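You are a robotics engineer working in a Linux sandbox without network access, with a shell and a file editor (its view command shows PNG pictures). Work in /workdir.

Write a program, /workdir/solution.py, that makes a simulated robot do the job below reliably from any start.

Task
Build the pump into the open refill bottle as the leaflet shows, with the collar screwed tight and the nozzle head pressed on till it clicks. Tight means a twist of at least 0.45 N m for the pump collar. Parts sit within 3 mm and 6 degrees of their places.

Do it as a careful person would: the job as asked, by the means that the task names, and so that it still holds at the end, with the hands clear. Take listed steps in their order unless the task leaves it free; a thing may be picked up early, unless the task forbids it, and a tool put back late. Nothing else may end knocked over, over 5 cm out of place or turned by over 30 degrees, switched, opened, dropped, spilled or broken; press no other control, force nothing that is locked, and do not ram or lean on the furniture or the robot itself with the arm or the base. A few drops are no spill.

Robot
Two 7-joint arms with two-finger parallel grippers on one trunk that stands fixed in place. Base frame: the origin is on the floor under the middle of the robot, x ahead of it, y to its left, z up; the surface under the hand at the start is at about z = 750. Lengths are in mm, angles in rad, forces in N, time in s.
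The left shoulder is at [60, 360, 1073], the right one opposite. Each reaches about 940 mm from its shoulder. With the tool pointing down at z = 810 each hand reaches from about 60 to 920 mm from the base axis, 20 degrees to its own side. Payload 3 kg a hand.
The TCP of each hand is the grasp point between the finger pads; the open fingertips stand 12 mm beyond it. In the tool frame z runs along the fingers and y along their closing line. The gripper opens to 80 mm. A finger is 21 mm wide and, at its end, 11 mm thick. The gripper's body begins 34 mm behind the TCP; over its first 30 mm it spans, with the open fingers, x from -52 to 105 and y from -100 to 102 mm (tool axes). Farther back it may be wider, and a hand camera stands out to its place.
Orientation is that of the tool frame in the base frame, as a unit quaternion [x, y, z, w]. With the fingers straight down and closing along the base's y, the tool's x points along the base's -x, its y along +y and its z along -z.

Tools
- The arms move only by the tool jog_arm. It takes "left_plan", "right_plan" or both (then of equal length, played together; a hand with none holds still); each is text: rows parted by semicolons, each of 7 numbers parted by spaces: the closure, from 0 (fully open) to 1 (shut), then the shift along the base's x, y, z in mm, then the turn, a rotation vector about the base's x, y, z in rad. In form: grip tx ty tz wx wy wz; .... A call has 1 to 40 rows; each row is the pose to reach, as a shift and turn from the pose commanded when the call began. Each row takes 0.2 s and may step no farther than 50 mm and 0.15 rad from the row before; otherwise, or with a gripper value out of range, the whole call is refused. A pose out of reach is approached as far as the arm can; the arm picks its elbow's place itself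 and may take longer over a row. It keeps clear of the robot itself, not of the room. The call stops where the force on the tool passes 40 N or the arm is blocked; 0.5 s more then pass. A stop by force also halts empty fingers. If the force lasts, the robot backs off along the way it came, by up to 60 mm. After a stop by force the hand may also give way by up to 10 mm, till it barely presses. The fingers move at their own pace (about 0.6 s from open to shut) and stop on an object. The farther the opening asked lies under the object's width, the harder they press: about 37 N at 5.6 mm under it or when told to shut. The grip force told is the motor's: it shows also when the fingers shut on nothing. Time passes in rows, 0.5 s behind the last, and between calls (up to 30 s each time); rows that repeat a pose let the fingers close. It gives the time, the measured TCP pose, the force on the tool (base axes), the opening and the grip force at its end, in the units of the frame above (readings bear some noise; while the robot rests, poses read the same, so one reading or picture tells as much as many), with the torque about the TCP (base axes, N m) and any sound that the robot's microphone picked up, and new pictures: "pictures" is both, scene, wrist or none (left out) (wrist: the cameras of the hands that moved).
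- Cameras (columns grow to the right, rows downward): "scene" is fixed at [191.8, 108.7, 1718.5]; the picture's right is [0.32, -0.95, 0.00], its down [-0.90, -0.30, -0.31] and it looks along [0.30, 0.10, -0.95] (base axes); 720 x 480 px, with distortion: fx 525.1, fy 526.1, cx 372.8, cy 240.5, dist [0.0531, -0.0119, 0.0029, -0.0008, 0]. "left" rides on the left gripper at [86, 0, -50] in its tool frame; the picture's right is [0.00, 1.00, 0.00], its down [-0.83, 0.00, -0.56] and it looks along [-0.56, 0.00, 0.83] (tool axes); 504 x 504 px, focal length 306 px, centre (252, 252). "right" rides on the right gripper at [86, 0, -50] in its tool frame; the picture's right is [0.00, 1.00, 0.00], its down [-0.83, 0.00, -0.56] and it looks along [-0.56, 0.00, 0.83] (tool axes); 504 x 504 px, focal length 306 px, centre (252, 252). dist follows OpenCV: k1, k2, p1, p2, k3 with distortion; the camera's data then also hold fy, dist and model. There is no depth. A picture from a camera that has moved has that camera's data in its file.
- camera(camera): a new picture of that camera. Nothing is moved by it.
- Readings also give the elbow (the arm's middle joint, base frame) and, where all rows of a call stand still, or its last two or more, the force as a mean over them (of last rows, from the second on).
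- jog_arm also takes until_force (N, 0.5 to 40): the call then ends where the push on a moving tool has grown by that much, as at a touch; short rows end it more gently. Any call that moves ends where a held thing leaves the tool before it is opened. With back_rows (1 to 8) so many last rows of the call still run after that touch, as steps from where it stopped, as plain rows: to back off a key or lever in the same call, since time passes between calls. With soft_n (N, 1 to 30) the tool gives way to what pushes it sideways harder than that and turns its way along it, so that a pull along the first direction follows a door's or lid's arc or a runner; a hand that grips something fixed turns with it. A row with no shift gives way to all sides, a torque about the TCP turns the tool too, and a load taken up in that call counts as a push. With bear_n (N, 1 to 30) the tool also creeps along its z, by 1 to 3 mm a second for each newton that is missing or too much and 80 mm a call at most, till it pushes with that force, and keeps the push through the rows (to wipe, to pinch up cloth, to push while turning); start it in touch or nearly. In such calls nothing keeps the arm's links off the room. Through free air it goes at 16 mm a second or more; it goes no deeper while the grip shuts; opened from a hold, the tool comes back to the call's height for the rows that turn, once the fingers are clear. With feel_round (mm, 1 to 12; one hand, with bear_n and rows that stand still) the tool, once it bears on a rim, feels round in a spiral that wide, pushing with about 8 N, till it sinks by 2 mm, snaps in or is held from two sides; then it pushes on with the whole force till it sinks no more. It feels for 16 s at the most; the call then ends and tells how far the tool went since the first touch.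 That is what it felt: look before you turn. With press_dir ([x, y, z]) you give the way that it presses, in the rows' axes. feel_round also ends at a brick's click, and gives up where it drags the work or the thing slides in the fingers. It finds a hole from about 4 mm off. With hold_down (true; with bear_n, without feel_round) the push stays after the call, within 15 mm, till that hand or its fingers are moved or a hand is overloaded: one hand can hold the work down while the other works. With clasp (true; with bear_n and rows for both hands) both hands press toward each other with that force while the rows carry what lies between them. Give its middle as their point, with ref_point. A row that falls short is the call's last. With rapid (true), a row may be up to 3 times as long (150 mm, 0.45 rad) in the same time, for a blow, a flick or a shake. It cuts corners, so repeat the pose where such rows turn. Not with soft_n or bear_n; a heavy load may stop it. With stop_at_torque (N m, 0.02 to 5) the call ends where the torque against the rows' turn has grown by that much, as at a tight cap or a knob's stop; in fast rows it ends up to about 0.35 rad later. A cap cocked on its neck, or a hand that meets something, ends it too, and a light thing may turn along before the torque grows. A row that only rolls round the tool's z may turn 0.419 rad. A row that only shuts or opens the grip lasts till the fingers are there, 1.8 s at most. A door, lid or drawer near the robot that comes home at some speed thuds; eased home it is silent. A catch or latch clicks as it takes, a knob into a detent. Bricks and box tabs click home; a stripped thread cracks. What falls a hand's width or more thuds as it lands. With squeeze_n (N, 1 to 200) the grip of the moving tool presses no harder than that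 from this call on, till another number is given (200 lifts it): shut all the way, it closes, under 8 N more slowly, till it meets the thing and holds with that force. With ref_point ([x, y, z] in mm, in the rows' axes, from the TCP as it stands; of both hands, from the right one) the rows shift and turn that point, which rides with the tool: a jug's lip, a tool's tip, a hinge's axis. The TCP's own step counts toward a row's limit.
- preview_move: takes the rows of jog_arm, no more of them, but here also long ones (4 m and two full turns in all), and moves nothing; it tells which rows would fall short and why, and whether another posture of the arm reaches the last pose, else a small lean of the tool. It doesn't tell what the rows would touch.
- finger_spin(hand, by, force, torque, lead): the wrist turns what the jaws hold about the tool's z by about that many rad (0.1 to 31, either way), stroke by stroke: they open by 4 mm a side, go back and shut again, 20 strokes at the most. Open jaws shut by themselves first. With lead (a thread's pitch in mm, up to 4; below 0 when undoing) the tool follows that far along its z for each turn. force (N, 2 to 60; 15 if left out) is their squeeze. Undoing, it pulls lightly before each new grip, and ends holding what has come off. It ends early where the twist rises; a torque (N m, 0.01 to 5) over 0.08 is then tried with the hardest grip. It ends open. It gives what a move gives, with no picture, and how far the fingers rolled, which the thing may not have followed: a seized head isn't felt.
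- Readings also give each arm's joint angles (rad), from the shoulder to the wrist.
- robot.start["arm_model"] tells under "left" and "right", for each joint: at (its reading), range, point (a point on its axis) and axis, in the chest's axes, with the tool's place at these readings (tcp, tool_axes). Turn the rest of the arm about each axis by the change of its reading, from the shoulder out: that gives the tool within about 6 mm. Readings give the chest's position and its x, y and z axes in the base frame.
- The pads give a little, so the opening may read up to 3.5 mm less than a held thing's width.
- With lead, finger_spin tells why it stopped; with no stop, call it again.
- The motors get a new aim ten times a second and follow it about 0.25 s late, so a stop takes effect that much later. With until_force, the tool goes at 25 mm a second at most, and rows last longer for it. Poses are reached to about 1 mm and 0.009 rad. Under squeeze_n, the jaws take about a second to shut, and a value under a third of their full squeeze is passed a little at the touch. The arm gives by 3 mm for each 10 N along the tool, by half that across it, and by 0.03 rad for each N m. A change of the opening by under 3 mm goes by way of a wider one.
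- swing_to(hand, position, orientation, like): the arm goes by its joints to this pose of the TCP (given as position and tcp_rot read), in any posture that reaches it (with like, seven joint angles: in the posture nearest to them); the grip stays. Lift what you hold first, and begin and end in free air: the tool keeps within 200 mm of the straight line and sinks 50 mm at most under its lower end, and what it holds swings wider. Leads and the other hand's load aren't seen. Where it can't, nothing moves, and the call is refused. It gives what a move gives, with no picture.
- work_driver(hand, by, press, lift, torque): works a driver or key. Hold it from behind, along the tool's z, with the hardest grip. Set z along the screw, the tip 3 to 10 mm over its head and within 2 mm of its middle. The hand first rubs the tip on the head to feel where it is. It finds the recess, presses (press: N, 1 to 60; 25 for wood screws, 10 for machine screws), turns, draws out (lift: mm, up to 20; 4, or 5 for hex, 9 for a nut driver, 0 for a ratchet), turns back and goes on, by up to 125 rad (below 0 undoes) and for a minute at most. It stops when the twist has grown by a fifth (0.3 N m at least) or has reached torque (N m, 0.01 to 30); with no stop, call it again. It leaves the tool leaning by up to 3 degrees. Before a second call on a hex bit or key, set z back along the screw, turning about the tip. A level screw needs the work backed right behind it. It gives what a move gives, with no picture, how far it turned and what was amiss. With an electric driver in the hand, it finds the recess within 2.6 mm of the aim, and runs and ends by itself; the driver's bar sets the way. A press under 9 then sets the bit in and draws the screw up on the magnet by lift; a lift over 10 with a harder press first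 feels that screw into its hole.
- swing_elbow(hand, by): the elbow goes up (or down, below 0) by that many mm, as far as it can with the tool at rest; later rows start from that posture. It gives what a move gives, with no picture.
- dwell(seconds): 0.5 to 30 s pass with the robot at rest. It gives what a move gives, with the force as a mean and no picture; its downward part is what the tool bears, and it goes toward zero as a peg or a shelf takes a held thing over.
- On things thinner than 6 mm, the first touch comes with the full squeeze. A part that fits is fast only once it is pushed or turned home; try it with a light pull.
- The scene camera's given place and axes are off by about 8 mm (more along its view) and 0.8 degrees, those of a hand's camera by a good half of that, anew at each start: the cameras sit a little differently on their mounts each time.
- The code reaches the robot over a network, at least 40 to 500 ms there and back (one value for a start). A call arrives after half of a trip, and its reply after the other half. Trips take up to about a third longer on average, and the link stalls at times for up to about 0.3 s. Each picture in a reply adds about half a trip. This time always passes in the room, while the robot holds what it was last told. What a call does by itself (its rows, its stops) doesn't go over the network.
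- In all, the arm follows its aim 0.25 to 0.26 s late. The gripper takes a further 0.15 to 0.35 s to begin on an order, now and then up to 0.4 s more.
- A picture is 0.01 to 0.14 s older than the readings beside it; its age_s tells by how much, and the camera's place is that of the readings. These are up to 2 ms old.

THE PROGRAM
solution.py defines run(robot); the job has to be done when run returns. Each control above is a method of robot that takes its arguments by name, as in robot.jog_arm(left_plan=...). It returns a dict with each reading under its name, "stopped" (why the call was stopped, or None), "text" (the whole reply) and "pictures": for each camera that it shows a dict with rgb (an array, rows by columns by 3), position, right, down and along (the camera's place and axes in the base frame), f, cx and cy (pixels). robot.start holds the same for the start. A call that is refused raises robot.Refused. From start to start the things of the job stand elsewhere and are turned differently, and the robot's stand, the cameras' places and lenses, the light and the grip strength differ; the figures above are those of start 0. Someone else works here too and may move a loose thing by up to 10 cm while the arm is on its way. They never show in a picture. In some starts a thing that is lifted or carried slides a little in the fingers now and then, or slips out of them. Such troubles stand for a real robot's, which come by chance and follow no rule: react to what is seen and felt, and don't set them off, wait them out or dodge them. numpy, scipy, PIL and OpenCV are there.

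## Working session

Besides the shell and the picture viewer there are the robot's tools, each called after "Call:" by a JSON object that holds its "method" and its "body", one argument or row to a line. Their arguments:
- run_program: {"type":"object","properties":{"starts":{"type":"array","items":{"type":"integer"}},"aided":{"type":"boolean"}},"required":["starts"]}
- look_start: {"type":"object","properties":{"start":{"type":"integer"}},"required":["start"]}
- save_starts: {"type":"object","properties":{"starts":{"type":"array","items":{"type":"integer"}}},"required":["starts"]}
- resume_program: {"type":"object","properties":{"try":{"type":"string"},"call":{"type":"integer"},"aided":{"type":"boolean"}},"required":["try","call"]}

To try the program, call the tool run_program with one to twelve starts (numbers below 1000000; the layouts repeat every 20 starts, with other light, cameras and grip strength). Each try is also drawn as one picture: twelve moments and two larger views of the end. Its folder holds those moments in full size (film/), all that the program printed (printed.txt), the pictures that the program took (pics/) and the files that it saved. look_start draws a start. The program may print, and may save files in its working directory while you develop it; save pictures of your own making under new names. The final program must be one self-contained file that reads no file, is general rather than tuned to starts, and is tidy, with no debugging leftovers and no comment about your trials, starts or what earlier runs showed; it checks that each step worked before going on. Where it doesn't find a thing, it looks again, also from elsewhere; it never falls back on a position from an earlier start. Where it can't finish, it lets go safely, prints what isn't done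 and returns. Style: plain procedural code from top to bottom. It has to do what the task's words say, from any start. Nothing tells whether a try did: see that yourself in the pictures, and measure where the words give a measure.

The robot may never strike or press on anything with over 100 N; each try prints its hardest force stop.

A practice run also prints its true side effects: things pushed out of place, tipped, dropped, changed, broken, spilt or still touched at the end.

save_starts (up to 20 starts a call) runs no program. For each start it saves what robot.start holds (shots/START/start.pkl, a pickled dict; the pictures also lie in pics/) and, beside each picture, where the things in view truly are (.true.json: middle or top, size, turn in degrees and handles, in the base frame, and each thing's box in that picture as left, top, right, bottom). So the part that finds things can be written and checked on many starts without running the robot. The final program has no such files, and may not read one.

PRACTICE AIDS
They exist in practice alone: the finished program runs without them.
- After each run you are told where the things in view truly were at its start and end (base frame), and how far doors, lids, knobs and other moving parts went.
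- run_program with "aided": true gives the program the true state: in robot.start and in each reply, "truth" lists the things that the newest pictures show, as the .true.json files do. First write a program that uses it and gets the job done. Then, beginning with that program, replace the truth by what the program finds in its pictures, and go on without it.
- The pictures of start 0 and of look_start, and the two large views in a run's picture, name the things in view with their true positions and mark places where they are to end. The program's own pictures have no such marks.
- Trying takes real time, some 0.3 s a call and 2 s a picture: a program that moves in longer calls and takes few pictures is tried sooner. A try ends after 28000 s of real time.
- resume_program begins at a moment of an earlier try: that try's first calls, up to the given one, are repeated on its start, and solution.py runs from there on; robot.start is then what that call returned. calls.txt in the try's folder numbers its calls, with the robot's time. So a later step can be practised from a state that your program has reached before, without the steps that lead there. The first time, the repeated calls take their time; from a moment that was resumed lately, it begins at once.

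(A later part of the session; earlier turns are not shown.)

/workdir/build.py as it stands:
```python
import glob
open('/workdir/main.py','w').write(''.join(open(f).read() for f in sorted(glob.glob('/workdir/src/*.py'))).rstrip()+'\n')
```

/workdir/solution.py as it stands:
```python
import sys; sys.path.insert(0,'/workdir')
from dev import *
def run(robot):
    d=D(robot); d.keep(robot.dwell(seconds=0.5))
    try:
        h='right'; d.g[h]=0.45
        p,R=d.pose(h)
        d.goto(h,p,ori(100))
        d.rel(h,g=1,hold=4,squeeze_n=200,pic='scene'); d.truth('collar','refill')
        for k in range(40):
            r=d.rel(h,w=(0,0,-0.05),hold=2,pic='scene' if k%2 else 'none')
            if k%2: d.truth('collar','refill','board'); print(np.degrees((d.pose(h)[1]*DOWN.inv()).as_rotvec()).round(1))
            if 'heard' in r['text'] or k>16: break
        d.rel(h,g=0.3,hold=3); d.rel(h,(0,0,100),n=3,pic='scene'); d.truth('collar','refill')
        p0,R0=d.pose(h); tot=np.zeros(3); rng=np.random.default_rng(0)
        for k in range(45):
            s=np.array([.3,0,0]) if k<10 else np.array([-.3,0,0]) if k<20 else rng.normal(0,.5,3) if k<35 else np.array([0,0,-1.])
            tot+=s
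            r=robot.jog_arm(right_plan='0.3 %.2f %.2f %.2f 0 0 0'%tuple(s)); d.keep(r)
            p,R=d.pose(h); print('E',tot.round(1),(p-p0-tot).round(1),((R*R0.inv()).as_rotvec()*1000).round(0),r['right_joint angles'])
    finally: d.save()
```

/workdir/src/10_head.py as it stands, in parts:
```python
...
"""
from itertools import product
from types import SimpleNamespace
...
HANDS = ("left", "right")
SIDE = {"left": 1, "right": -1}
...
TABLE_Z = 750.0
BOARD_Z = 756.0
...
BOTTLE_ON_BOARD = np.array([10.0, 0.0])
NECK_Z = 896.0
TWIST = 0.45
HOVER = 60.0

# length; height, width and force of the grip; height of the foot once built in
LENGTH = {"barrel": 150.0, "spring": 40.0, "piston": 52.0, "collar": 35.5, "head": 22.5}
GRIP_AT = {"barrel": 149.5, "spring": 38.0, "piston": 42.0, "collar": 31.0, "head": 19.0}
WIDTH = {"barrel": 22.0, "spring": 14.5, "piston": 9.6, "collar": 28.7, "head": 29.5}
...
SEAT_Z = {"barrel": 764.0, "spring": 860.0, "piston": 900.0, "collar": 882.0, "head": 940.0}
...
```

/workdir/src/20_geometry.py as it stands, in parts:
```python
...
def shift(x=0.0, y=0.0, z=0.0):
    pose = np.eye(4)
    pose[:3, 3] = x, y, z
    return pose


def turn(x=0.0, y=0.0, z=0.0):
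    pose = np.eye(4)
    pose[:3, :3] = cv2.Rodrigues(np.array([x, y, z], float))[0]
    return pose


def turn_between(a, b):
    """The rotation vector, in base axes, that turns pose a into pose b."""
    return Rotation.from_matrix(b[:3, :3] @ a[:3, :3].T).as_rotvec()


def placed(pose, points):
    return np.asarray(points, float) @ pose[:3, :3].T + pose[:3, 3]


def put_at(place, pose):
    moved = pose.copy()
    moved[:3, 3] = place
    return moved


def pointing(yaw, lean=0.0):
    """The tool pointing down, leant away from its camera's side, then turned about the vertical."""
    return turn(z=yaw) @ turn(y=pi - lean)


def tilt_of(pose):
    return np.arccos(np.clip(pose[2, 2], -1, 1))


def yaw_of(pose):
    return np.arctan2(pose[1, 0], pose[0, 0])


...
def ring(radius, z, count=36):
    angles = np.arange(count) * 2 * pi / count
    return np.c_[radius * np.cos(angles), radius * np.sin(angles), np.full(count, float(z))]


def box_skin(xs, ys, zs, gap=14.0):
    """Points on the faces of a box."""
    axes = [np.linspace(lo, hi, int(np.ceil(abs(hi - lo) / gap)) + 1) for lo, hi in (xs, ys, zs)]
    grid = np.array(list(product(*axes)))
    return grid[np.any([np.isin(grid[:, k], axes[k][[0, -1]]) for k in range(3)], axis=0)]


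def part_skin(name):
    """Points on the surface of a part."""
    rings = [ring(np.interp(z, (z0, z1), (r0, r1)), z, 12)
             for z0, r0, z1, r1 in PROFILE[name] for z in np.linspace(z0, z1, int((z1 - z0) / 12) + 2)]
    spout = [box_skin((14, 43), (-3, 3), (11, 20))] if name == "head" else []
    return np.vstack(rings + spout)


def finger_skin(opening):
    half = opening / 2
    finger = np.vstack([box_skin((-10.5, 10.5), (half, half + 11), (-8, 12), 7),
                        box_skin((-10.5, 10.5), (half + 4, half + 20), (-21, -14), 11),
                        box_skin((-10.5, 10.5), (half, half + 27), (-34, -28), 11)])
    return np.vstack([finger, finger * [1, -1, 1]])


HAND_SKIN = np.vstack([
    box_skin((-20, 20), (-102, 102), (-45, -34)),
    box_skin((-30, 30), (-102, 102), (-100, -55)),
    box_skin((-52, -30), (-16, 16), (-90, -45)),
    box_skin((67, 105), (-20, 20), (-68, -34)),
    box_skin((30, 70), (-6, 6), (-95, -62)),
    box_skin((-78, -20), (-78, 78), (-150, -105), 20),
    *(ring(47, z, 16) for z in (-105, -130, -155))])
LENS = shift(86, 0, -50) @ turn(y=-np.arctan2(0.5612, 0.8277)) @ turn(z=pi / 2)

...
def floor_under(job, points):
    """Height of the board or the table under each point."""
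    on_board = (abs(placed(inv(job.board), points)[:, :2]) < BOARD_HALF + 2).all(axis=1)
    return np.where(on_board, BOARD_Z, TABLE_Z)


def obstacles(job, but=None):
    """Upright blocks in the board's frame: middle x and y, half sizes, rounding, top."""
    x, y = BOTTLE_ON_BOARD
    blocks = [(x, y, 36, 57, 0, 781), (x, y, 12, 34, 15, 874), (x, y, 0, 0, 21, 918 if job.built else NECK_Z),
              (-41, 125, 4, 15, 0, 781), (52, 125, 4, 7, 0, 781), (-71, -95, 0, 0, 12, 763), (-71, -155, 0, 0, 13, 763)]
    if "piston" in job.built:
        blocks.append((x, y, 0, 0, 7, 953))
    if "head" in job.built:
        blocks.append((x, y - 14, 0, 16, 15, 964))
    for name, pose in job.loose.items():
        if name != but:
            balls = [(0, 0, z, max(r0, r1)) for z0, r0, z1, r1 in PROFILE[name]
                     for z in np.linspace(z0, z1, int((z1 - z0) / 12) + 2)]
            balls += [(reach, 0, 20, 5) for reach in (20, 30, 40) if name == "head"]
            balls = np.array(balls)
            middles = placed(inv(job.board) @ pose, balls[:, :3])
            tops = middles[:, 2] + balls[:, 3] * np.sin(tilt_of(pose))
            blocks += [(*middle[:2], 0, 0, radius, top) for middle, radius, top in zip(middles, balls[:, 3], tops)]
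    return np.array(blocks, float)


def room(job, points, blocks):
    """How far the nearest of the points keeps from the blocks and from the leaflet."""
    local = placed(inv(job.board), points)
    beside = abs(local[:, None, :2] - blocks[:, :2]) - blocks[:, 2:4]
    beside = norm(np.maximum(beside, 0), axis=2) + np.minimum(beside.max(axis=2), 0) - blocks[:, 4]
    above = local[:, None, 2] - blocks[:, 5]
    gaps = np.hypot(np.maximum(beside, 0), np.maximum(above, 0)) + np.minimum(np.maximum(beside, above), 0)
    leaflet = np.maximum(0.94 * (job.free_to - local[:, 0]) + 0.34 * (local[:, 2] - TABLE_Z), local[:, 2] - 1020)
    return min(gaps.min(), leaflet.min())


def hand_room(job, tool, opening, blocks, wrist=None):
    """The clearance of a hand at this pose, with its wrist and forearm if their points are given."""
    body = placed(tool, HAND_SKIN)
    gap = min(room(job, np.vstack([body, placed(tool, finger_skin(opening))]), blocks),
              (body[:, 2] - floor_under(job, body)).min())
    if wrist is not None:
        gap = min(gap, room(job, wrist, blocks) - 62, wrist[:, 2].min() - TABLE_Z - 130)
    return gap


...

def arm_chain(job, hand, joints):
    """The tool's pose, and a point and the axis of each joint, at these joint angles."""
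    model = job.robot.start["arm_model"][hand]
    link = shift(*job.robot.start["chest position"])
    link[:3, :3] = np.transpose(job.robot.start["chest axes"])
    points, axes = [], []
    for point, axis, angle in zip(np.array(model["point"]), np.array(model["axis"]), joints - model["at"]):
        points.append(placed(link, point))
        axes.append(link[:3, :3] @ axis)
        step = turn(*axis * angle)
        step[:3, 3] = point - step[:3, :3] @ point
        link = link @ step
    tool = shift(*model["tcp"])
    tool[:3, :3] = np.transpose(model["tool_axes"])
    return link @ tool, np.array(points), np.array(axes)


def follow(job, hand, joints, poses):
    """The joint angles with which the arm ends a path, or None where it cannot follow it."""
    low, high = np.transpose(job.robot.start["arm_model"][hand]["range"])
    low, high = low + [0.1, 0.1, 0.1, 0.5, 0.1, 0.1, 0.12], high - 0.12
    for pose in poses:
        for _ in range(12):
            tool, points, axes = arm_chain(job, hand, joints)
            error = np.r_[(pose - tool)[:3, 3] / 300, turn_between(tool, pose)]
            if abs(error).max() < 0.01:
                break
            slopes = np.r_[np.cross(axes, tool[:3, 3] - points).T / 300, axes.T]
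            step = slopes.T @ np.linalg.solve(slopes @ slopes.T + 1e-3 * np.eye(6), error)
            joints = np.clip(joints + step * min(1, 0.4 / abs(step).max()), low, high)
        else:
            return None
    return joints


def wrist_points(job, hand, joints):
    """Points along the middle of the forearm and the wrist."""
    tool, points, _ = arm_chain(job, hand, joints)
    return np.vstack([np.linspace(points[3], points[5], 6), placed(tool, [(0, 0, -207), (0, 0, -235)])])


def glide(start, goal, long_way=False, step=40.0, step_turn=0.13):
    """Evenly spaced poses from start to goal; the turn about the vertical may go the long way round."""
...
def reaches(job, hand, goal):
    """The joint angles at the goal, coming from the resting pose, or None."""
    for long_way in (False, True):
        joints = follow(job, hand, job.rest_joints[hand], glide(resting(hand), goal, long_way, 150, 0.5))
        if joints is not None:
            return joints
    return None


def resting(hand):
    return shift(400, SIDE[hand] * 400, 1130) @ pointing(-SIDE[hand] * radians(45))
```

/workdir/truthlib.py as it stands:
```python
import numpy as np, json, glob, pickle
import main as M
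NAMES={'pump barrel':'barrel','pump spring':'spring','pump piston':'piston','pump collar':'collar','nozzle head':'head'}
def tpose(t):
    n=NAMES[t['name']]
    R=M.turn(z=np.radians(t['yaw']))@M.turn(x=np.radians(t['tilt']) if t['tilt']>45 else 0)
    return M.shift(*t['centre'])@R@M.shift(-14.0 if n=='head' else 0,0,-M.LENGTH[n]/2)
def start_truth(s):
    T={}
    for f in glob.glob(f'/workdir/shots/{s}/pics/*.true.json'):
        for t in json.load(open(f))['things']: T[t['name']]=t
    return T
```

```bash
cd /workdir; cat > t2.py <<'E'
from truthlib import *
from scipy.spatial.transform import Rotation as Rot
np.set_printoptions(suppress=True,linewidth=200)
L_=pickle.load(open('runs/004_start10/log.pkl','rb'))
from types import SimpleNamespace as NS
job=NS(robot=NS(start=L_[0][1]))
for i,(t,r) in enumerate(L_):
    for h in M.HANDS:
        if h not in r.get('pictures',{}) or h+'_tcp_rot' not in r: continue
        p=r['pictures'][h]; L=np.eye(4); L[:3]=np.c_[p['right'],p['down'],p['along'],p['position']]
        T=np.eye(4); T[:3,:3]=Rot.from_quat(r[h+'_tcp_rot']).as_matrix(); T[:3,3]=r[h+'_position']
        F=M.arm_chain(job,h,np.array(r[h+'_joint angles']))[0]
        D=np.linalg.inv(T)@L; print(i,t,h,D[:3,3].round(1),M.turn_between(M.LENS,D).round(4),'base',(L@np.linalg.inv(M.LENS)-T)[:3,3].round(1),'fk',(F-T)[:3,3].round(1),r['chest position'])
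E
python t2.py
```

```text
0 start left [ 86.1   0.3 -50.5] [ 0.0001  0.0003 -0.0003] base [-0.1  0.3  0.5] fk [ 0.1 -0.5  0.5] [-0.2, -0.3, 1073.2]
0 start right [ 86.3   0.5 -50.1] [ 0.0002 -0.0001 -0.    ] base [-0.3  0.5  0.1] fk [-0.1 -0.  -0.1] [-0.2, -0.3, 1073.2]
2 cal right [ 86.2   0.4 -50.1] [ 0.0002  0.0001 -0.    ] base [-0.2  0.4  0.1] fk [-0.5 -0.8 -0.3] [-0.2, -0.3, 1073.2]
3 cal right [ 86.2   0.9 -50. ] [-0.     -0.0005  0.0011] base [-0.1  0.8  0.1] fk [-0.4  0.4  0.7] [-0.1, -0.3, 1073.2]
4 cal right [ 86.5   0.9 -50.1] [0.0021 0.0003 0.0012] base [-0.5  0.7 -0.1] fk [-0.6 -0.1 -0.2] [-0.2, -0.3, 1073.2]
5 cal right [ 85.4   0.5 -50. ] [-0.0001  0.0005 -0.0004] base [0.  0.8 0. ] fk [-0.4  0.4 -0.1] [-0.1, -0.3, 1073.2]
6 cal right [ 85.3   0.  -50.4] [-0.0015 -0.0002 -0.0008] base [-0.2  0.8  0.5] fk [-0.8  0.2  0.3] [-0.2, -0.3, 1073.2]
7 cal right [ 85.5   0.1 -50.1] [-0.001  -0.0029 -0.0007] base [-0.2  0.7  0.1] fk [-0.5 -0.7 -0.6] [-0.1, -0.2, 1073.2]
8 cal right [ 85.7   0.8 -50.4] [-0.0006  0.0004 -0.0002] base [-0.3  0.9  0.2] fk [-0.1 -0.1  0.8] [-0.2, -0.3, 1073.2]
9 cal right [ 86.1   0.7 -50.2] [-0.0017  0.     -0.    ] base [-0.   0.8  0.2] fk [ 0.4 -0.5  0.2] [-0.2, -0.3, 1073.2]
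10 cal right [ 86.4   0.6 -49.8] [ 0.0004 -0.0007 -0.0001] base [ 0.1  0.7 -0.1] fk [-0.6  0.3 -0.2] [-0.2, -0.3, 1073.2]
11 cal right [ 86.8   0.5 -50. ] [ 0.0012 -0.001   0.0016] base [-0.4  0.7 -0. ] fk [ 0.4 -0.7  0.6] [-0.2, -0.2, 1073.2]
13 fing right [ 86.4   0.8 -49.8] [-0.0001 -0.0001  0.0004] base [-0.4  0.7 -0.2] fk [-0.3 -0.6 -0.5] [-0.2, -0.3, 1073.2]
14 fing right [ 86.4   0.8 -49.8] [-0.0001 -0.0001  0.0004] base [-0.4  0.7 -0.2] fk [-0.3 -0.6 -0.5] [-0.2, -0.3, 1073.2]
15 fing right [ 86.4   0.8 -49.8] [-0.0001 -0.0001  0.0004] base [-0.4  0.7 -0.2] fk [-0.3 -0.6 -0.5] [-0.2, -0.3, 1073.2]
16 fing right [ 86.4   0.8 -49.8] [-0.0001 -0.0001  0.0004] base [-0.4  0.7 -0.2] fk [-0.3 -0.6 -0.5] [-0.2, -0.3, 1073.2]
17 fing right [ 86.4   0.8 -49.8] [-0.0001 -0.0001  0.0004] base [-0.4  0.7 -0.2] fk [-0.3 -0.6 -0.5] [-0.2, -0.3, 1073.2]
19 cal left [ 85.8   0.3 -50.9] [-0.0004  0.0004  0.0002] base [0.2 0.3 0.9] fk [-0.  -0.7  0.5] [-0.2, -0.4, 1073.2]
20 cal left [ 86.3   0.3 -50.6] [ 0.0003 -0.0012 -0.0003] base [0.1 0.4 0.7] fk [-0.4 -0.5  0.2] [-0.1, -0.3, 1073.2]
21 cal left [ 86.1   0.5 -50.7] [0.0011 0.0013 0.0008] base [-0.3  0.4  0.5] fk [-0.   0.   0.5] [-0.3, -0.2, 1073.2]
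22 cal left [ 86.2   0.  -50.7] [0.0009 0.0003 0.0007] base [-0.2  0.1  0.6] fk [-0.3 -0.4 -0.4] [-0.1, -0.3, 1073.2]
23 cal left [ 86.6   0.3 -50.8] [ 0.0007 -0.0011  0.0013] base [0.1 0.6 0.9] fk [-0.6 -0.2  0.3] [-0.2, -0.3, 1073.2]
24 cal left [ 86.7   0.2 -50.4] [ 0.001  -0.0026  0.001 ] base [0.1 0.3 0.8] fk [-0.5 -0.1  0.2] [-0.2, -0.4, 1073.2]
25 cal left [ 86.5   0.7 -50.6] [ 0.0014 -0.0007  0.0004] base [0.4 0.5 0.8] fk [ 0.  -0.1 -0. ] [-0.2, -0.3, 1073.2]
26 cal left [ 86.2   0.1 -50.7] [ 0.      0.0001 -0.0004] base [0.2 0.2 0.7] fk [-0.6 -1.3  0.8] [-0.2, -0.3, 1073.2]
27 cal left [ 86.    0.1 -50.8] [-0.001  -0.0003 -0.0014] base [-0.1  0.3  0.8] fk [ 0.  -0.   0.3] [-0.2, -0.3, 1073.2]
28 cal left [ 85.7   0.3 -50.6] [0.0002 0.0001 0.0015] base [-0.   0.2  0.6] fk [0.5 0.2 0.1] [-0.2, -0.4, 1073.2]
```

```bash
cd /workdir; python - <<'E'
import re
s=open('src/20_geometry.py').read()
s=s.replace('''HAND_SKIN = np.vstack([
    box_skin((-20, 20), (-102, 102), (-45, -34)),
    box_skin((-30, 30), (-102, 102), (-100, -55)),
    box_skin((-52, -30), (-16, 16), (-90, -45)),
    box_skin((67, 105), (-20, 20), (-68, -34)),
    box_skin((30, 70), (-6, 6), (-95, -62)),
    box_skin((-78, -20), (-78, 78), (-150, -105), 20),
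    *(ring(47, z, 16) for z in (-105, -130, -155))])
''','''BODY_SKIN = np.vstack([
    box_skin((-20, 20), (-102, 102), (-45, -34)),
    box_skin((-30, 30), (-102, 102), (-100, -55)),
    box_skin((-52, -30), (-16, 16), (-90, -45)),
    box_skin((67, 105), (-20, 20), (-68, -34)),
    box_skin((30, 70), (-6, 6), (-95, -62)),
    *(ring(47, z, 16) for z in (-105, -130, -155))])
BULGE_SKIN = box_skin((-90, -30), (-28, 28), (-155, -105))
HAND_SKIN = {hand: np.vstack([BODY_SKIN, placed(turn(z=-SIDE[hand] * pi / 4), BULGE_SKIN)]) for hand in HANDS}
''')
s=s.replace('''(x, y, 12, 34, 15, 874), (x, y, 0, 0, 21, 918 if job.built else NECK_Z),
''','''(x, y, 11, 33, 15, 855), (x, y, 8, 26, 15, 868), (x, y, 2, 12, 18, 876),
              (x, y, 0, 0, 21, 918 if job.built else NECK_Z),
''')
s=s.replace('''    leaflet = np.maximum(0.94 * (job.free_to - local[:, 0]) + 0.34 * (local[:, 2] - TABLE_Z), local[:, 2] - 1020)
    return min(gaps.min(), leaflet.min())


def hand_room(job, tool, opening, blocks, wrist=None):
    """The clearance of a hand at this pose, with its wrist and forearm if their points are given."""
    body = placed(tool, HAND_SKIN)
    gap = min(room(job, np.vstack([body, placed(tool, finger_skin(opening))]), blocks),
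              (body[:, 2] - floor_under(job, body)).min())
    if wrist is not None:
        gap = min(gap, room(job, wrist, blocks) - 62, wrist[:, 2].min() - TABLE_Z - 130)
    return gap
''','''    x, y, z = placed(inv(job.leaflet), points).T
    leaflet = np.max([0.34 * z - 0.94 * x, abs(y) - LEAFLET_WIDTH / 2 - 15, z - 270], axis=0)
    return min(gaps.min(), leaflet.min())


def hand_room(job, hand, tool, opening, blocks):
    """The clearance of a hand at this pose."""
    body = placed(tool, HAND_SKIN[hand])
    return min(room(job, np.vstack([body, placed(tool, finger_skin(opening))]), blocks),
               (body[:, 2] - floor_under(job, body)).min())


def wrist_room(job, hand, joints, blocks):
    wrist = wrist_points(job, hand, joints)
    return min(room(job, wrist, blocks) - WRIST_RADIUS, wrist[:, 2].min() - TABLE_Z - 2 * WRIST_RADIUS)


def other_arm_room(job, hand, tool, joints):
    """The clearance between this arm, in this posture, and the other one where it stands."""
    other = other_of(hand)
    theirs = (placed(tool_of(job, other), np.vstack([HAND_SKIN[other], finger_skin(40)])),
              wrist_points(job, other, joints_of(job, other)))
    ours = (placed(tool, np.vstack([HAND_SKIN[hand], finger_skin(80)])), wrist_points(job, hand, joints))
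    return min(cKDTree(theirs[a]).query(ours[b])[0].min() - (a + b) * WRIST_RADIUS for a in (0, 1) for b in (0, 1))
''')
s=s.replace('''    """The joint angles with which the arm ends a path, or None where it cannot follow it."""''','''    """The joint angles at each pose of a path, or None where the arm cannot follow it."""''')
s=s.replace('''    for pose in poses:
        for _ in range(12):''','''    postures = []
    for pose in poses:
        for _ in range(12):''').replace('''            return None
    return joints
''','''            return None
        postures.append(joints)
    return postures
''')
s=s.replace('''        joints = follow(job, hand, job.rest_joints[hand], glide(resting(hand), goal, long_way, 150, 0.5))
        if joints is not None:
            return joints
''','''        postures = follow(job, hand, job.rest_joints[hand], glide(resting(hand), goal, long_way, 150, 0.5))
        if postures:
            return postures[-1]
''')
s=s.replace('''def finger_skin(opening):''','''@cache
def finger_skin(opening):''')
s=s.replace('''def arm_chain(''','''def other_of(hand):
    return HANDS[1 - HANDS.index(hand)]


def joints_of(job, hand):
    return np.array(job.reading[hand + "_joint angles"])


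def tool_of(job, hand):
    tool = shift(*job.reading[hand + "_position"] + job.bias[hand])
    tool[:3, :3] = Rotation.from_quat(job.reading[hand + "_tcp_rot"]).as_matrix()
    return tool


def arm_chain(''')
open('src/20_geometry.py','w').write(s)
s=open('src/10_head.py').read()
s=s.replace('from itertools','from functools import cache\nfrom itertools').replace('HOVER = 60.0','HOVER = 60.0\nLEAFLET_WIDTH = 420.0\nWRIST_RADIUS = 62.0')
open('src/10_head.py','w').write(s)
E
cat > src/30_motion.py <<'E'
# ---------------------------------------------------------------- moving

def jog(job, hand, poses, **options):
    """Takes the tool through the poses; False if the robot stopped it."""
    start = tool_of(job, hand)
    closure = np.clip(1 - job.opening[hand] / 80, 0, 1)
    while poses:
        count = next((k for k, pose in enumerate(poses[:40]) if norm(turn_between(start, pose)) > 2.8), 40)
        rows = [" ".join(f"{value:.4f}" for value in (closure, *(pose - start)[:3, 3], *turn_between(start, pose)))
                for pose in poses[:count]]
        job.reading = job.robot.jog_arm(**{hand + "_plan": ";".join(rows)}, **options)
        if job.reading["stopped"]:
            return False
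        start, poses = poses[:count][-1], poses[count:]
    return True


def move(job, hand, goal, step=25.0, **options):
    """A straight move; False if the robot stopped it."""
    return jog(job, hand, glide(tool_of(job, hand), goal, step=step) + [goal], **options)


def rise(job, hand, height, step=25.0, **options):
    return move(job, hand, shift(z=height) @ tool_of(job, hand), step, **options)


def set_grip(job, hand, opening, **options):
    job.opening[hand] = opening
    jog(job, hand, [tool_of(job, hand)] * 4, **options)


def settle(job, hand, goal, point=(0, 0, 0)):
    """Small shifts until a point that rides with the tool is where the goal pose puts it."""
    for gain in (1.0, 0.7, 0.7, 0.7):
        tool = tool_of(job, hand)
        error = placed(goal, point) - placed(tool, point)
        if norm(error[:2]) < 0.4 and abs(error[2]) < 0.8:
            break
        move(job, hand, shift(*gain * error) @ tool, 8)


def route(job, hand, goal, load):
    """A path up, across and down to the goal that keeps the arm and its load clear, or None."""
    start, blocks = tool_of(job, hand), obstacles(job)
    opening = round(job.reading[hand + "_grip_width"])
    for height, long_way in product((0, 900, 960, 1010, 1060, 1110, 1160), (False, True)):
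        up, over = (shift(z=max(0, height - pose[2, 3])) @ pose for pose in (start, goal))
        first, across = glide(start, up)[:99 * (height > start[2, 3])], glide(up, over, long_way)
        if any(hand_room(job, hand, pose, opening, blocks) < 15 for pose in across):
            continue
        if load is not None and any(room(job, placed(pose, load), blocks) < 8
                                    or placed(pose, load)[:, 2].min() < BOARD_Z + 10 for pose in across):
            continue
        path = first + across + glide(over, goal, step=25)
        postures = follow(job, hand, joints_of(job, hand), path)
        if postures and all(wrist_room(job, hand, joints, blocks) > 0 and other_arm_room(job, hand, pose, joints) > 15
                            for pose, joints in zip(path, postures)):
            return path
    return None


def travel(job, hand, goal, load=None, **options):
    """Goes to the goal by a clear path; False if there is none or the tool does not arrive."""
    path = route(job, hand, goal, load)
    if path is None or not jog(job, hand, path + [goal], **options):
        return False
    tool = tool_of(job, hand)
    return norm((goal - tool)[:3, 3]) < 8 and norm(turn_between(tool, goal)) < 0.05


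def park(job, hand):
    if norm((resting(hand) - tool_of(job, hand))[:3, 3]) > 10 and not travel(job, hand, resting(hand)):
        rise(job, hand, max(0, 1080 - tool_of(job, hand)[2, 3]))
        job.reading = job.robot.swing_to(hand=hand, position=list(resting(hand)[:3, 3]), like=list(job.rest_joints[hand]),
                                         orientation=list(Rotation.from_matrix(resting(hand)[:3, :3]).as_quat()))


def facing(target, distance, yaw, lean):
    """The tool pose at which the hand's camera has the target in the middle of its picture."""
    return put_at(target, pointing(yaw, lean) @ LENS) @ shift(z=-distance) @ inv(LENS)


E
cat > src/50_plan.py <<'E'
# ---------------------------------------------------------------- choosing how to hold a part

def bottle_axis(job):
    return placed(job.board, [*BOTTLE_ON_BOARD, 0])


def sight_room(job, tool, target, blocks):
    """How far the camera's line of sight to the target keeps from the blocks."""
    return room(job, np.linspace((tool @ LENS)[:3, 3], target, 14)[:-2], blocks)


def grip_choices(job, name, pose, hand, blocks):
    """Cost, tool pose and opening of each grip for which there is room."""
    lying = tilt_of(pose) > radians(40)
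    level = np.arctan2(pose[2, 1], pose[2, 0])
    yaws = level + radians([0, 180, 15, -15, 30, -30] if lying else np.arange(0, 360, 15))
    if name == "head":
        yaws = radians([0, 15, -15, 30, -30, 180, 165, 195, 150, 210])
    leans = radians([-60, -75, -90, -105, 75, 90, 105] if lying else [0, 10, -10, 20, -20, 30, -30, 40, -40])
    skin, body = placed(pose, part_skin(name)), cKDTree(BODY_SKIN)
    for yaw, lean, spare in product(yaws, leans, (24, 12)):
        tool = pose @ shift(z=GRIP_AT[name]) @ pointing(yaw, lean)
        opening = WIDTH[name] + spare
        tips = placed(tool, finger_skin(opening))
        lift = max(0, (floor_under(job, tips) + 2 - tips[:, 2]).max())
        tool = shift(z=lift) @ tool
        if tool[2, 2] > -0.7 or lift > 10 or body.query(placed(inv(tool), skin))[0].min() < 12:
            continue
        gap = hand_room(job, hand, tool, opening, blocks)
        if gap > 2:
            hidden = sight_room(job, shift(z=HOVER) @ tool, placed(pose, [0, 0, GRIP_AT[name] - 10]), blocks) < 8
            away = tool[:2, 3] - [60, SIDE[hand] * 360]
            easy_yaw = np.arctan2(away[1], away[0]) - SIDE[hand] * radians(20) + pi
            yield (80 / min(gap, 25) + 0.3 * lift + 2 * (spare < 24) + 6 * hidden
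                   + (20 * abs(tool[2, 1]) + 2 * abs(abs(lean) - pi / 2) if lying else 6 * abs(lean))
                   + 3 * abs(np.sin(yaw)) * (name == "head")
                   + max(0, norm(away) - 550) / 50 + norm(away) / 200 - np.cos(yaw_of(tool) - easy_yaw)), tool, opening


def seat_choices(job, name, hand, held):
    """Tool poses that put the part in its place, the best first; held is its pose in the tool's frame."""
    yaws = [job.spout_yaw] if name == "head" else radians(np.arange(0, 360, 15))
    tools = [shift(*bottle_axis(job)[:2], SEAT_Z[name]) @ turn(z=yaw) @ inv(held) for yaw in yaws]
    camera_side, wrist_side = np.array([-0.85, 0.5 * SIDE[hand], 0]), np.array([-0.4, 0.9 * SIDE[hand], 0])
    tools.sort(key=lambda tool: 2 * tool[:3, 2] @ wrist_side - tool[:3, 0] @ camera_side)
    blocks = obstacles(job, but=name)
    blocks = blocks[blocks[:, 5] < NECK_Z]
    for tool in tools:
        joints = reaches(job, hand, tool) if hand_room(job, hand, tool, WIDTH[name] + 12, blocks) > 8 else None
        if joints is not None and wrist_room(job, hand, joints, blocks) > 10:
            if follow(job, hand, joints, [shift(z=ENTRY_Z[name] + 20 - SEAT_Z[name]) @ tool]):
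                yield tool


def grip_plans(job, name, pose):
    """Hand, tool pose and opening with which the part can be both taken and built in, the best first."""
    blocks = obstacles(job, but=name)
    plans = [(*choice, hand) for hand in HANDS for choice in grip_choices(job, name, pose, hand, blocks)]
    for _, tool, opening, hand in sorted(plans, key=lambda plan: plan[0])[:200]:
        joints = reaches(job, hand, tool)
        if joints is not None and wrist_room(job, hand, joints, blocks) > 2:
            if next(seat_choices(job, name, hand, inv(tool) @ pose), None) is not None:
                yield hand, tool, opening


def watch_choices(job, hand, target):
    """Tool poses from which this hand's camera sees, from the side, what the other hand holds over the target."""
    worker = tool_of(job, other_of(hand))
    screen = cKDTree(placed(worker, HAND_SKIN[other_of(hand)]))
    blocks = obstacles(job)
    choices = []
    for yaw, lean, distance in product(radians(np.arange(0, 360, 15)), radians([10, 20, 30]), (200, 230, 260, 300)):
        tool = facing(target, distance, yaw, lean)
        lens = tool @ LENS
        across = abs(lens[:2, 2] @ worker[:2, 1]) / norm(lens[:2, 2])
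        own_side = lens[:2, 2] @ [0.5, -0.85 * SIDE[hand]] / norm(lens[:2, 2])
        sight = np.linspace(lens[:3, 3], target + [0, 0, 10], 25)
        if across > 0.55 and own_side > 0.2 and screen.query(sight)[0].min() > 18:
            choices.append((distance / 100 - across - 0.5 * own_side + abs(lean - radians(20)), tool))
    for _, tool in sorted(choices, key=lambda choice: choice[0]):
        joints = reaches(job, hand, tool) if hand_room(job, hand, tool, 80, blocks) > 20 else None
        if joints is not None and other_arm_room(job, hand, tool, joints) > 30:
            yield tool


E
sed -i 's/^SEAT_Z = .*/&\nENTRY_Z = {"barrel": 896.0, "spring": 914.0, "piston": 914.0, "collar": 952.0, "head": 952.0}/' src/10_head.py
python build.py; cat > t.py <<'E'
import time,pickle,numpy as np,main as M,sys
from truthlib import *
from types import SimpleNamespace as NS
from scipy.spatial.transform import Rotation as Rot
for s in map(int,sys.argv[1:]) if sys.argv[1:] else range(20):
    r=pickle.load(open(f'shots/{s}/start.pkl','rb')); T=start_truth(s); b=np.array(T['refill bottle']['centre'][:2])-[10,0]
    lf=T.get('pump leaflet'); lf=M.shift(*lf['centre'][:2],750)@M.turn(z=np.radians(lf['yaw']+90))@M.shift(-96) if lf else M.shift(b[0]+215,b[1],750)
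    job=NS(robot=NS(start=r),reading=dict(r),bias={h:np.zeros(3) for h in M.HANDS},built=[],loose={NAMES[k]:tpose(t) for k,t in T.items() if k in NAMES},board=M.shift(*b),leaflet=lf,spout_yaw=-np.pi/2,rest_joints={})
    for h in M.HANDS:
        q=np.array(r[h+'_joint angles']); job.rest_joints[h]=M.follow(job,h,q,M.glide(M.arm_chain(job,h,q)[0],M.resting(h)))[-1]
    out=[]; t0=time.time()
    for n in M.ORDER:
        pl=next(M.grip_plans(job,n,job.loose[n]),None)
        if pl is None: out.append(n+' NONE')
        else:
            h,tool,op=pl; held=np.linalg.inv(tool)@job.loose[n]; st=next(M.seat_choices(job,n,h,held))
            f=lambda T:'%d/%d'%(round(np.degrees(np.arctan2(-T[0,1],T[1,1]))),round(np.degrees(np.arctan2(-T[2,0],-T[2,2]))))
            hv=M.shift(z=M.ENTRY_Z[n]+8-M.SEAT_Z[n])@st
            job.reading[h+'_position']=hv[:3,3]; job.reading[h+'_tcp_rot']=Rot.from_matrix(hv[:3,:3]).as_quat(); job.reading[h+'_joint angles']=M.reaches(job,h,hv)
            tg=M.bottle_axis(job)+[0,0,M.ENTRY_Z[n]+5]
            w=next(M.watch_choices(job,M.other_of(h),tg),None) if job.reading[h+'_joint angles'] is not None else None
            out.append(f"{n[:2]} {h[0]} {f(tool)}>{f(st)} o{op-M.WIDTH[n]:.0f} g{M.hand_room(job,h,tool,op,M.obstacles(job,n)):.0f} w"+(f(w)+'@%d'%np.linalg.norm((w@M.LENS)[:3,3]-tg) if w is not None else 'NONE'))
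        del job.loose[n]; job.built.append(n)
    print(s,' | '.join(out),'%.0fs'%(time.time()-t0))
E
python t.py 0 1 2 3 4 5 6 7 8 9 > a.txt & python t.py 10 11 12 13 14 15 16 17 18 19 > b.txt; wait; cat a.txt b.txt
```

```text
0 ba l 0/0>180/-90 o12 g12 w120/30@229 | sp l -32/0>-30/0 o24 g40 w60/30@300 | pi l -63/20>-45/20 o24 g16 w90/20@260 | co r -6/0>30/0 o24 g21 w-30/20@300 | he l -143/0>60/0 o24 g18 w105/20@299 15s
1 ba l 0/0>180/-90 o24 g14 w120/30@229 | sp r 3/0>30/0 o24 g30 w-60/30@300 | pi r 55/0>30/0 o24 g76 w-60/30@300 | co l -6/20>-45/20 o24 g23 w90/20@260 | he r 36/0>90/0 o12 g6 w-45/20@300 23s
2 ba l 0/0>165/-90 o24 g14 w105/30@229 | sp r 20/0>30/0 o24 g40 w-60/30@300 | pi l -3/5>120/-90 o24 g40 w60/20@200 | co r 7/20>45/20 o24 g13 w-90/20@260 | he r 117/0>90/0 o24 g46 w-45/20@300 20s
3 ba l 0/0>180/-90 o24 g14 w120/30@229 | sp r 60/0>30/0 o24 g31 w-60/30@300 | pi r 43/0>30/0 o24 g49 w-60/30@300 | co l -68/0>-30/0 o24 g52 w90/20@300 | he r 18/0>-60/0 o24 g24 w-105/20@300 26s
4 ba l 0/15>105/-75 o12 g9 w45/30@230 | sp l -50/0>-30/0 o24 g25 w60/30@300 | pi l -5/30>-45/30 o24 g10 w90/30@229 | co l -157/10>-45/10 o24 g17 w90/30@260 | he l -68/0>75/0 o24 g22 w30/30@300 19s
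5 ba l 0/0>180/-90 o24 g14 w120/30@229 | sp r 8/0>30/0 o24 g27 w-60/30@300 | pi l -85/30>-45/30 o24 g13 w90/30@229 | co r 37/0>30/0 o24 g59 w-30/20@300 | he r 1/0>90/0 o24 g32 w-45/20@300 18s
6 ba l 0/0>165/-90 o24 g14 w105/30@229 | sp l -75/0>-30/0 o24 g25 w60/30@300 | piston NONE | co r 41/0>30/0 o24 g30 w-30/20@300 | he r 54/0>90/0 o24 g24 w-45/20@300 16s
7 ba l 0/0>165/-90 o24 g14 w105/30@229 | sp l -11/0>-30/0 o24 g20 w60/30@300 | pi l -45/0>-30/0 o24 g33 w60/30@300 | co l -26/0>-30/0 o24 g59 w90/20@300 | he r 115/-10>-60/-10 o24 g23 w-15/30@260 23s
8 ba l 0/0>165/-90 o24 g14 w105/30@229 | sp r 39/0>30/0 o24 g32 w-60/30@300 | pi r 53/0>30/0 o24 g26 w-60/30@300 | co r 36/0>30/0 o24 g59 w-30/20@300 | he r 67/10>90/10 o24 g18 w-45/30@260 23s
9 ba l 0/0>165/-90 o24 g14 w105/30@229 | sp l -46/0>-30/0 o24 g63 w60/30@300 | pi r 34/0>30/0 o24 g64 w-60/30@300 | co r 47/-10>15/-10 o24 g50 w-30/30@260 | he r 21/10>-120/10 o24 g9 w-75/30@300 27s
10 ba l 0/0>165/-90 o24 g14 w105/30@229 | sp r 20/0>30/0 o24 g26 w-60/30@300 | pi r 32/0>30/0 o24 g68 w-60/30@300 | co r 30/0>30/0 o24 g24 w-30/20@300 | he r -49/0>90/0 o24 g30 w-45/20@300 15s
11 ba l 0/0>180/-90 o24 g14 w120/30@229 | sp l -45/0>-30/0 o24 g29 w60/30@300 | pi r 35/0>30/0 o24 g50 w-60/30@300 | co l 174/20>-45/20 o24 g15 w90/20@260 | he l -47/0>75/0 o24 g21 w30/30@300 25s
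12 ba l 0/0>165/-90 o24 g14 w105/30@229 | spring NONE | pi r 52/0>30/0 o24 g50 w-60/30@300 | co r 18/10>45/10 o24 g15 w-90/30@260 | he r -1/0>90/0 o24 g40 w-45/20@300 25s
13 ba l 0/0>165/-90 o24 g14 w105/30@229 | sp r 36/0>30/0 o24 g18 w-60/30@300 | pi l -176/30>-45/30 o24 g16 w90/30@229 | co r 99/0>30/0 o24 g38 w-30/20@300 | he r 28/-40>60/-40 o24 g4 wNONE 24s
14 ba l 0/0>165/-90 o24 g14 w105/30@229 | spring NONE | pi r 45/0>30/0 o24 g51 w-60/30@300 | co r 155/0>30/0 o24 g24 w-30/20@300 | he r 138/0>90/0 o24 g47 w-45/20@300 30s
15 ba l 0/0>180/-90 o24 g14 w120/30@229 | sp r 33/0>30/0 o24 g31 w-60/30@300 | pi r 30/0>30/0 o24 g27 w-60/30@300 | co l -166/20>-45/20 o24 g3 w90/20@260 | he r 58/0>90/0 o24 g21 w-45/20@300 21s
16 ba l 0/0>165/-90 o24 g14 w105/30@230 | sp r 39/0>30/0 o24 g26 w-60/30@300 | pi l -136/0>-30/0 o24 g20 w60/30@300 | co r 40/0>30/0 o24 g34 w-30/20@300 | he r 106/0>90/0 o24 g53 w-45/20@300 22s
17 ba l 0/0>165/-90 o24 g12 w105/30@229 | sp l -17/0>-30/0 o24 g28 w60/30@300 | pi r 136/30>45/30 o24 g23 w-90/30@229 | co r 82/0>30/0 o24 g23 w-90/20@300 | he r -30/0>90/0 o24 g53 w-45/20@300 23s
18 ba l 0/0>165/-90 o24 g14 w105/30@229 | spring NONE | pi l -66/0>-30/0 o24 g27 w60/30@300 | co l -50/0>-30/0 o24 g44 w30/20@300 | he r 64/0>-120/0 o24 g38 w-60/30@300 31s
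19 ba l 0/0>165/-90 o24 g14 w105/30@229 | sp l -128/0>-30/0 o24 g19 w30/20@300 | pi r 36/0>30/0 o24 g28 w-30/20@300 | co l -10/10>-45/10 o24 g24 w90/30@260 | he r 39/0>-120/0 o24 g53 w-75/20@300 19s
```

```bash
cd /workdir; cut -c1-330 runs/009_start10/printed.txt | tail -22; cut -c1-200 runs/012_start10/printed.txt | tail -28; grep -n "finger_spin" -B2 -A6 runs/009_start10/solution.py | head -40
```

```text
      pump collar [493.0, 29.0, 977.0] 60.0 0 [959.0, 994.0] 
23  [492.6  29.2 955. ] [492.4, 29.0, 954.5] F [-0.2, 0.1, -0.8] M [0.02, -0.01, 0.01] w 28.7 28.3 
      pump piston [494.0, 29.0, 926.0] 2.0 0 [900.0, 952.0] 
      pump collar [492.0, 29.0, 941.0] 60.0 0 [923.0, 959.0] 
25  [492.6  29.2 910. ] [492.7, 29.2, 926.2] F [-0.3, -0.8, 1.0] M [-0.03, -0.01, 0.03] w 28.7 28.0 ["stopped in row 17 (right hand): the force on the tool changed by as much as was asked; the commanded pose now lies on the row's line, as far along as the tool got"]
      pump piston [493.0, 29.0, 926.0] 2.0 0 [900.0, 952.0] 
      pump collar [493.0, 30.0, 913.0] 60.0 0 [895.0, 931.0] 
      nozzle head [628.0, -111.0, 761.0] 131.0 0 [750.0, 772.0] 
      refill bottle [493.0, 29.0, 826.0] -90.0 0 [756.0, 896.0] 
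      pump board [483.0, 29.0, 766.0] -90.0 0 [750.0, 781.0] 
27 spin [493.1, 28.7, 921.3] F [0.9, 0.5, 0.0] M [-0.03, -0.01, 0.02] w 44.2 0.2 ['fingers rolled: 7.994', 'strokes: 4']
[0.113, 0.363, 0.637, 2.084, -0.298, 0.782, -0.487] 193.3
      pump piston [493.0, 29.0, 926.0] -3.0 0 [900.0, 952.0] 
      pump collar [493.0, 29.0, 901.0] -38.0 0 [884.0, 919.0] 
      refill bottle [493.0, 29.0, 826.0] -93.0 0 [756.0, 896.0] 
      pump board [483.0, 29.0, 766.0] -90.0 0 [750.0, 781.0] 
29 spin [493.4, 29.2, 919.9] F [0.7, -0.8, -0.1] M [-0.01, 0.01, 0.01] w 43.9 0.0 ['fingers rolled: 2.513', 'strokes: 5', 'stopped: the twist at the wrist rose to the torque asked for']
[0.136, 0.361, 0.614, 2.086, -0.293, 0.773, -0.752] 227.7
      pump piston [493.0, 29.0, 926.0] 1.0 0 [900.0, 952.0] 
      pump collar [494.0, 28.0, 900.0] -178.0 0 [882.0, 917.0] 
      refill bottle [494.0, 28.0, 826.0] -89.0 0 [756.0, 896.0] 
      pump board [483.0, 29.0, 766.0] -90.0 0 [750.0, 781.0] 
E [0.6 0.  0. ] [2.  1.9 0.8] [0. 0. 0.] [0.225, 0.18, 0.525, 2.011, -0.106, 0.977, -0.044]
E [0.3 0.  0. ] [1.6 1.8 1.2] [-1. -3. -0.] [0.225, 0.176, 0.525, 2.014, -0.105, 0.976, -0.044]
E [-0.  0.  0.] [1.9 1.8 1.1] [0. 0. 0.] [0.225, 0.176, 0.525, 2.014, -0.105, 0.976, -0.044]
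E [ 0.1 -0.1  0.3] [1.8 1.9 0.8] [0. 0. 0.] [0.225, 0.176, 0.525, 2.014, -0.105, 0.976, -0.044]
E [ 0.1 -0.3  0.5] [1.8 2.1 0.6] [0. 0. 0.] [0.225, 0.176, 0.525, 2.014, -0.105, 0.976, -0.044]
E [0.8 0.1 0.1] [1.8 1.8 0.8] [0. 0. 0.] [0.227, 0.18, 0.525, 2.011, -0.106, 0.977, -0.044]
E [ 0.1 -0.2  0.2] [1.7 2.  1. ] [-1. -3. -0.] [0.227, 0.176, 0.525, 2.014, -0.105, 0.976, -0.044]
E [-1.  -0.3 -0.5] [1.4 3.  0.5] [-1. -3. -0.] [0.227, 0.178, 0.527, 2.016, -0.106, 0.974, -0.04]
E [-1.4 -0.6 -0.6] [1.2 2.3 0.5] [0. 0. 0.] [0.227, 0.175, 0.527, 2.019, -0.105, 0.972, -0.042]
E [-1.2 -0.  -0.7] [0.8 1.7 0.5] [0. 0. 0.] [0.227, 0.175, 0.527, 2.019, -0.105, 0.972, -0.042]
E [-0.5 -0.4 -0.5] [1.5 2.5 0.3] [0. 0. 0.] [0.227, 0.178, 0.525, 2.016, -0.106, 0.974, -0.042]
E [-0.1 -0.3 -0.9] [1.1 2.5 0.8] [-1. -3. -0.] [0.227, 0.178, 0.525, 2.016, -0.106, 0.974, -0.042]
E [-0.5 -0.5 -0.8] [1.5 2.7 0.6] [0. 0. 0.] [0.227, 0.178, 0.525, 2.016, -0.106, 0.974, -0.042]
E [-1.  -0.7 -0.8] [0.8 2.8 0.8] [-1. -3. -0.] [0.227, 0.175, 0.527, 2.019, -0.105, 0.972, -0.042]
E [-0.7 -0.5 -0.7] [1.9 1.8 0.3] [0. 0. 0.] [0.225, 0.176, 0.525, 2.018, -0.105, 0.972, -0.044]
E [-1.1 -0.6 -0.3] [ 1.2  1.8 -0. ] [-1. -3. -0.] [0.225, 0.173, 0.525, 2.021, -0.103, 0.972, -0.044]
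E [-0.3 -1.2  0.5] [1.4 2.3 0.3] [0. 0. 0.] [0.225, 0.175, 0.525, 2.016, -0.105, 0.976, -0.045]
E [ 0.3 -0.8  0.6] [ 2.   2.2 -0. ] [0. 0. 0.] [0.225, 0.176, 0.525, 2.012, -0.105, 0.976, -0.045]
E [ 0.3 -0.8 -0.4] [1.3 2.4 0.1] [0. 0. 0.] [0.227, 0.178, 0.525, 2.016, -0.106, 0.974, -0.044]
E [ 0.3 -0.8 -1.4] [ 1.3  2.5 -0.1] [0. 0. 0.] [0.227, 0.18, 0.525, 2.016, -0.106, 0.97, -0.042]
E [ 0.3 -0.8 -2.4] [2.3 2.6 0.1] [0. 0. 0.] [0.227, 0.183, 0.524, 2.014, -0.11, 0.97, -0.042]
E [ 0.3 -0.8 -3.4] [1.8 2.6 0.8] [-1. -3. -0.] [0.227, 0.182, 0.524, 2.018, -0.11, 0.967, -0.042]
E [ 0.3 -0.8 -4.4] [1.8 2.5 0.6] [0. 0. 0.] [0.227, 0.183, 0.524, 2.018, -0.11, 0.965, -0.042]
E [ 0.3 -0.8 -5.4] [1.7 2.3 0.2] [0. 0. 0.] [0.229, 0.185, 0.524, 2.019, -0.112, 0.963, -0.04]
E [ 0.3 -0.8 -6.4] [1.6 2.4 0.3] [0. 0. 0.] [0.229, 0.187, 0.524, 2.021, -0.112, 0.96, -0.04]
E [ 0.3 -0.8 -7.4] [1.6 2.6 0.3] [0. 0. 0.] [0.229, 0.188, 0.524, 2.021, -0.113, 0.958, -0.038]
E [ 0.3 -0.8 -8.4] [1.6 2.5 0.4] [0. 0. 0.] [0.229, 0.188, 0.522, 2.023, -0.113, 0.956, -0.038]
E [ 0.3 -0.8 -9.4] [2.  1.4 0.1] [0. 0. 0.] [0.227, 0.188, 0.522, 2.026, -0.113, 0.953, -0.04]
22-        d.goto(h,B+[0,0,910],R,step=2,until_force=4,pic='wrist'); d.cam('left'); d.truth()
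23-        for k in range(2):
24:            r=d.keep(robot.finger_spin(hand=h,by=8,force=30,torque=0.6,lead=3)); d.rep(h,'spin'); print(r['right_joint angles'],r['time_s']); d.cam('left'); d.truth('collar','refill','board','piston')
25-    finally: d.save()
```

```bash
cd /workdir; python - <<'E'
s=open('src/10_head.py').read()
s=s.replace('"collar": 31.0, "head": 19.0}','"collar": 33.0, "head": 22.0}')
s=s.replace('ENTRY_Z =','RELEASE_Z = {"barrel": 766.0, "spring": 891.0, "piston": 900.0, "collar": 888.0, "head": 940.0}\nENTRY_Z =')
open('src/10_head.py','w').write(s)
s=open('src/50_plan.py').read()
s=s.replace('[:2], SEAT_Z[name])','[:2], RELEASE_Z[name])').replace('+ 20 - SEAT_Z[name]','+ 20 - RELEASE_Z[name]').replace('blocks) > 8 else None','blocks) > 5 else None')
s=s.replace('radians([10, 20, 30]), (200, 230, 260, 300))','radians([10, 20, 30, -85]), (200, 230, 260, 300))').replace('+ abs(lean - radians(20)), tool))','+ 2 * abs(lens[2, 2] + 0.6), tool))')
open('src/50_plan.py','w').write(s)
s=open('src/20_geometry.py').read()
s=s.replace('''    return Rotation.from_matrix(b[:3, :3] @ a[:3, :3].T).as_rotvec()''','''    return cv2.Rodrigues(b[:3, :3] @ a[:3, :3].T)[0].ravel()''')
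open('src/20_geometry.py','w').write(s)
E
python build.py; sed -i 's/8-M.SEAT_Z/8-M.RELEASE_Z/' t.py; export OMP_NUM_THREADS=1 OPENBLAS_NUM_THREADS=1; python t.py 0 2 4 6 12  > a.txt & python t.py  13 14 15 18 > b.txt; wait; cat a.txt b.txt
```

```text
0 ba l 0/0>135/-90 o12 g12 w-120/-85@200 | sp l -32/0>-30/0 o24 g40 w-150/-85@200 | pi l -63/20>-45/20 o24 g16 w-105/-85@200 | co r -6/0>30/0 o24 g21 w75/-85@230 | he l -143/0>60/0 o24 g18 w-165/-85@229 22s
2 ba l 0/0>165/-90 o24 g14 w-105/-85@200 | sp r 20/0>30/0 o24 g40 w150/-85@200 | pi l -3/5>120/-90 o24 g40 w60/20@200 | co r 7/30>45/30 o24 g16 w105/-85@199 | he r 117/0>90/0 o24 g47 w45/-85@229 18s
4 ba l 0/15>105/-75 o12 g9 w-165/-85@199 | sp l -50/0>-30/0 o24 g25 w-90/-85@200 | pi l -5/30>-45/30 o24 g10 w-105/-85@200 | co l -157/10>-45/10 o24 g17 w-90/-85@200 | he l -68/0>75/0 o24 g24 w-60/-85@229 14s
6 ba l 0/0>165/-90 o24 g14 w-105/-85@200 | sp l -75/0>-30/0 o24 g25 w-90/-85@200 | piston NONE | co r 41/0>30/0 o24 g31 w165/-85@229 | he r 54/0>90/0 o24 g24 w45/-85@229 10s
12 ba l 0/0>165/-90 o24 g14 w-105/-85@200 | sp l -167/30>-45/30 o24 g7 w-105/-85@200 | pi r 52/0>30/0 o24 g50 w90/-85@200 | co r 18/10>45/10 o24 g15 w90/-85@200 | he r -1/0>90/0 o24 g40 w45/-85@229 16s
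13 ba l 0/0>165/-90 o24 g14 w-105/-85@200 | sp r 36/0>30/0 o24 g18 w90/-85@200 | pi l -176/30>-45/30 o24 g16 w-105/-85@200 | co r 99/0>30/0 o24 g38 w165/-85@229 | he r 28/10>60/10 o24 g5 w105/-85@230 21s
14 ba l 0/0>165/-90 o24 g14 w-105/-85@200 | sp r 157/30>45/30 o24 g13 w105/-85@199 | pi r 45/0>30/0 o24 g51 w90/-85@200 | co r 155/0>30/0 o24 g24 w165/-85@229 | he r 138/0>90/0 o24 g48 w45/-85@229 19s
15 ba l 0/0>135/-90 o24 g14 w-120/-85@200 | sp r 33/0>30/0 o24 g31 w90/-85@200 | pi r 30/0>30/0 o24 g27 w90/-85@200 | co l -166/20>-45/20 o24 g4 w-90/-85@200 | he r 58/0>90/0 o24 g21 w135/-85@230 13s
18 ba l 0/0>165/-90 o24 g14 w-105/-85@200 | sp l -173/30>-45/30 o24 g18 w-105/-85@200 | pi l -66/0>-30/0 o24 g27 w-150/-85@200 | co l -50/0>-30/0 o24 g44 w-165/-85@229 | he r 64/0>-120/0 o24 g39 w105/-85@230 13s
```

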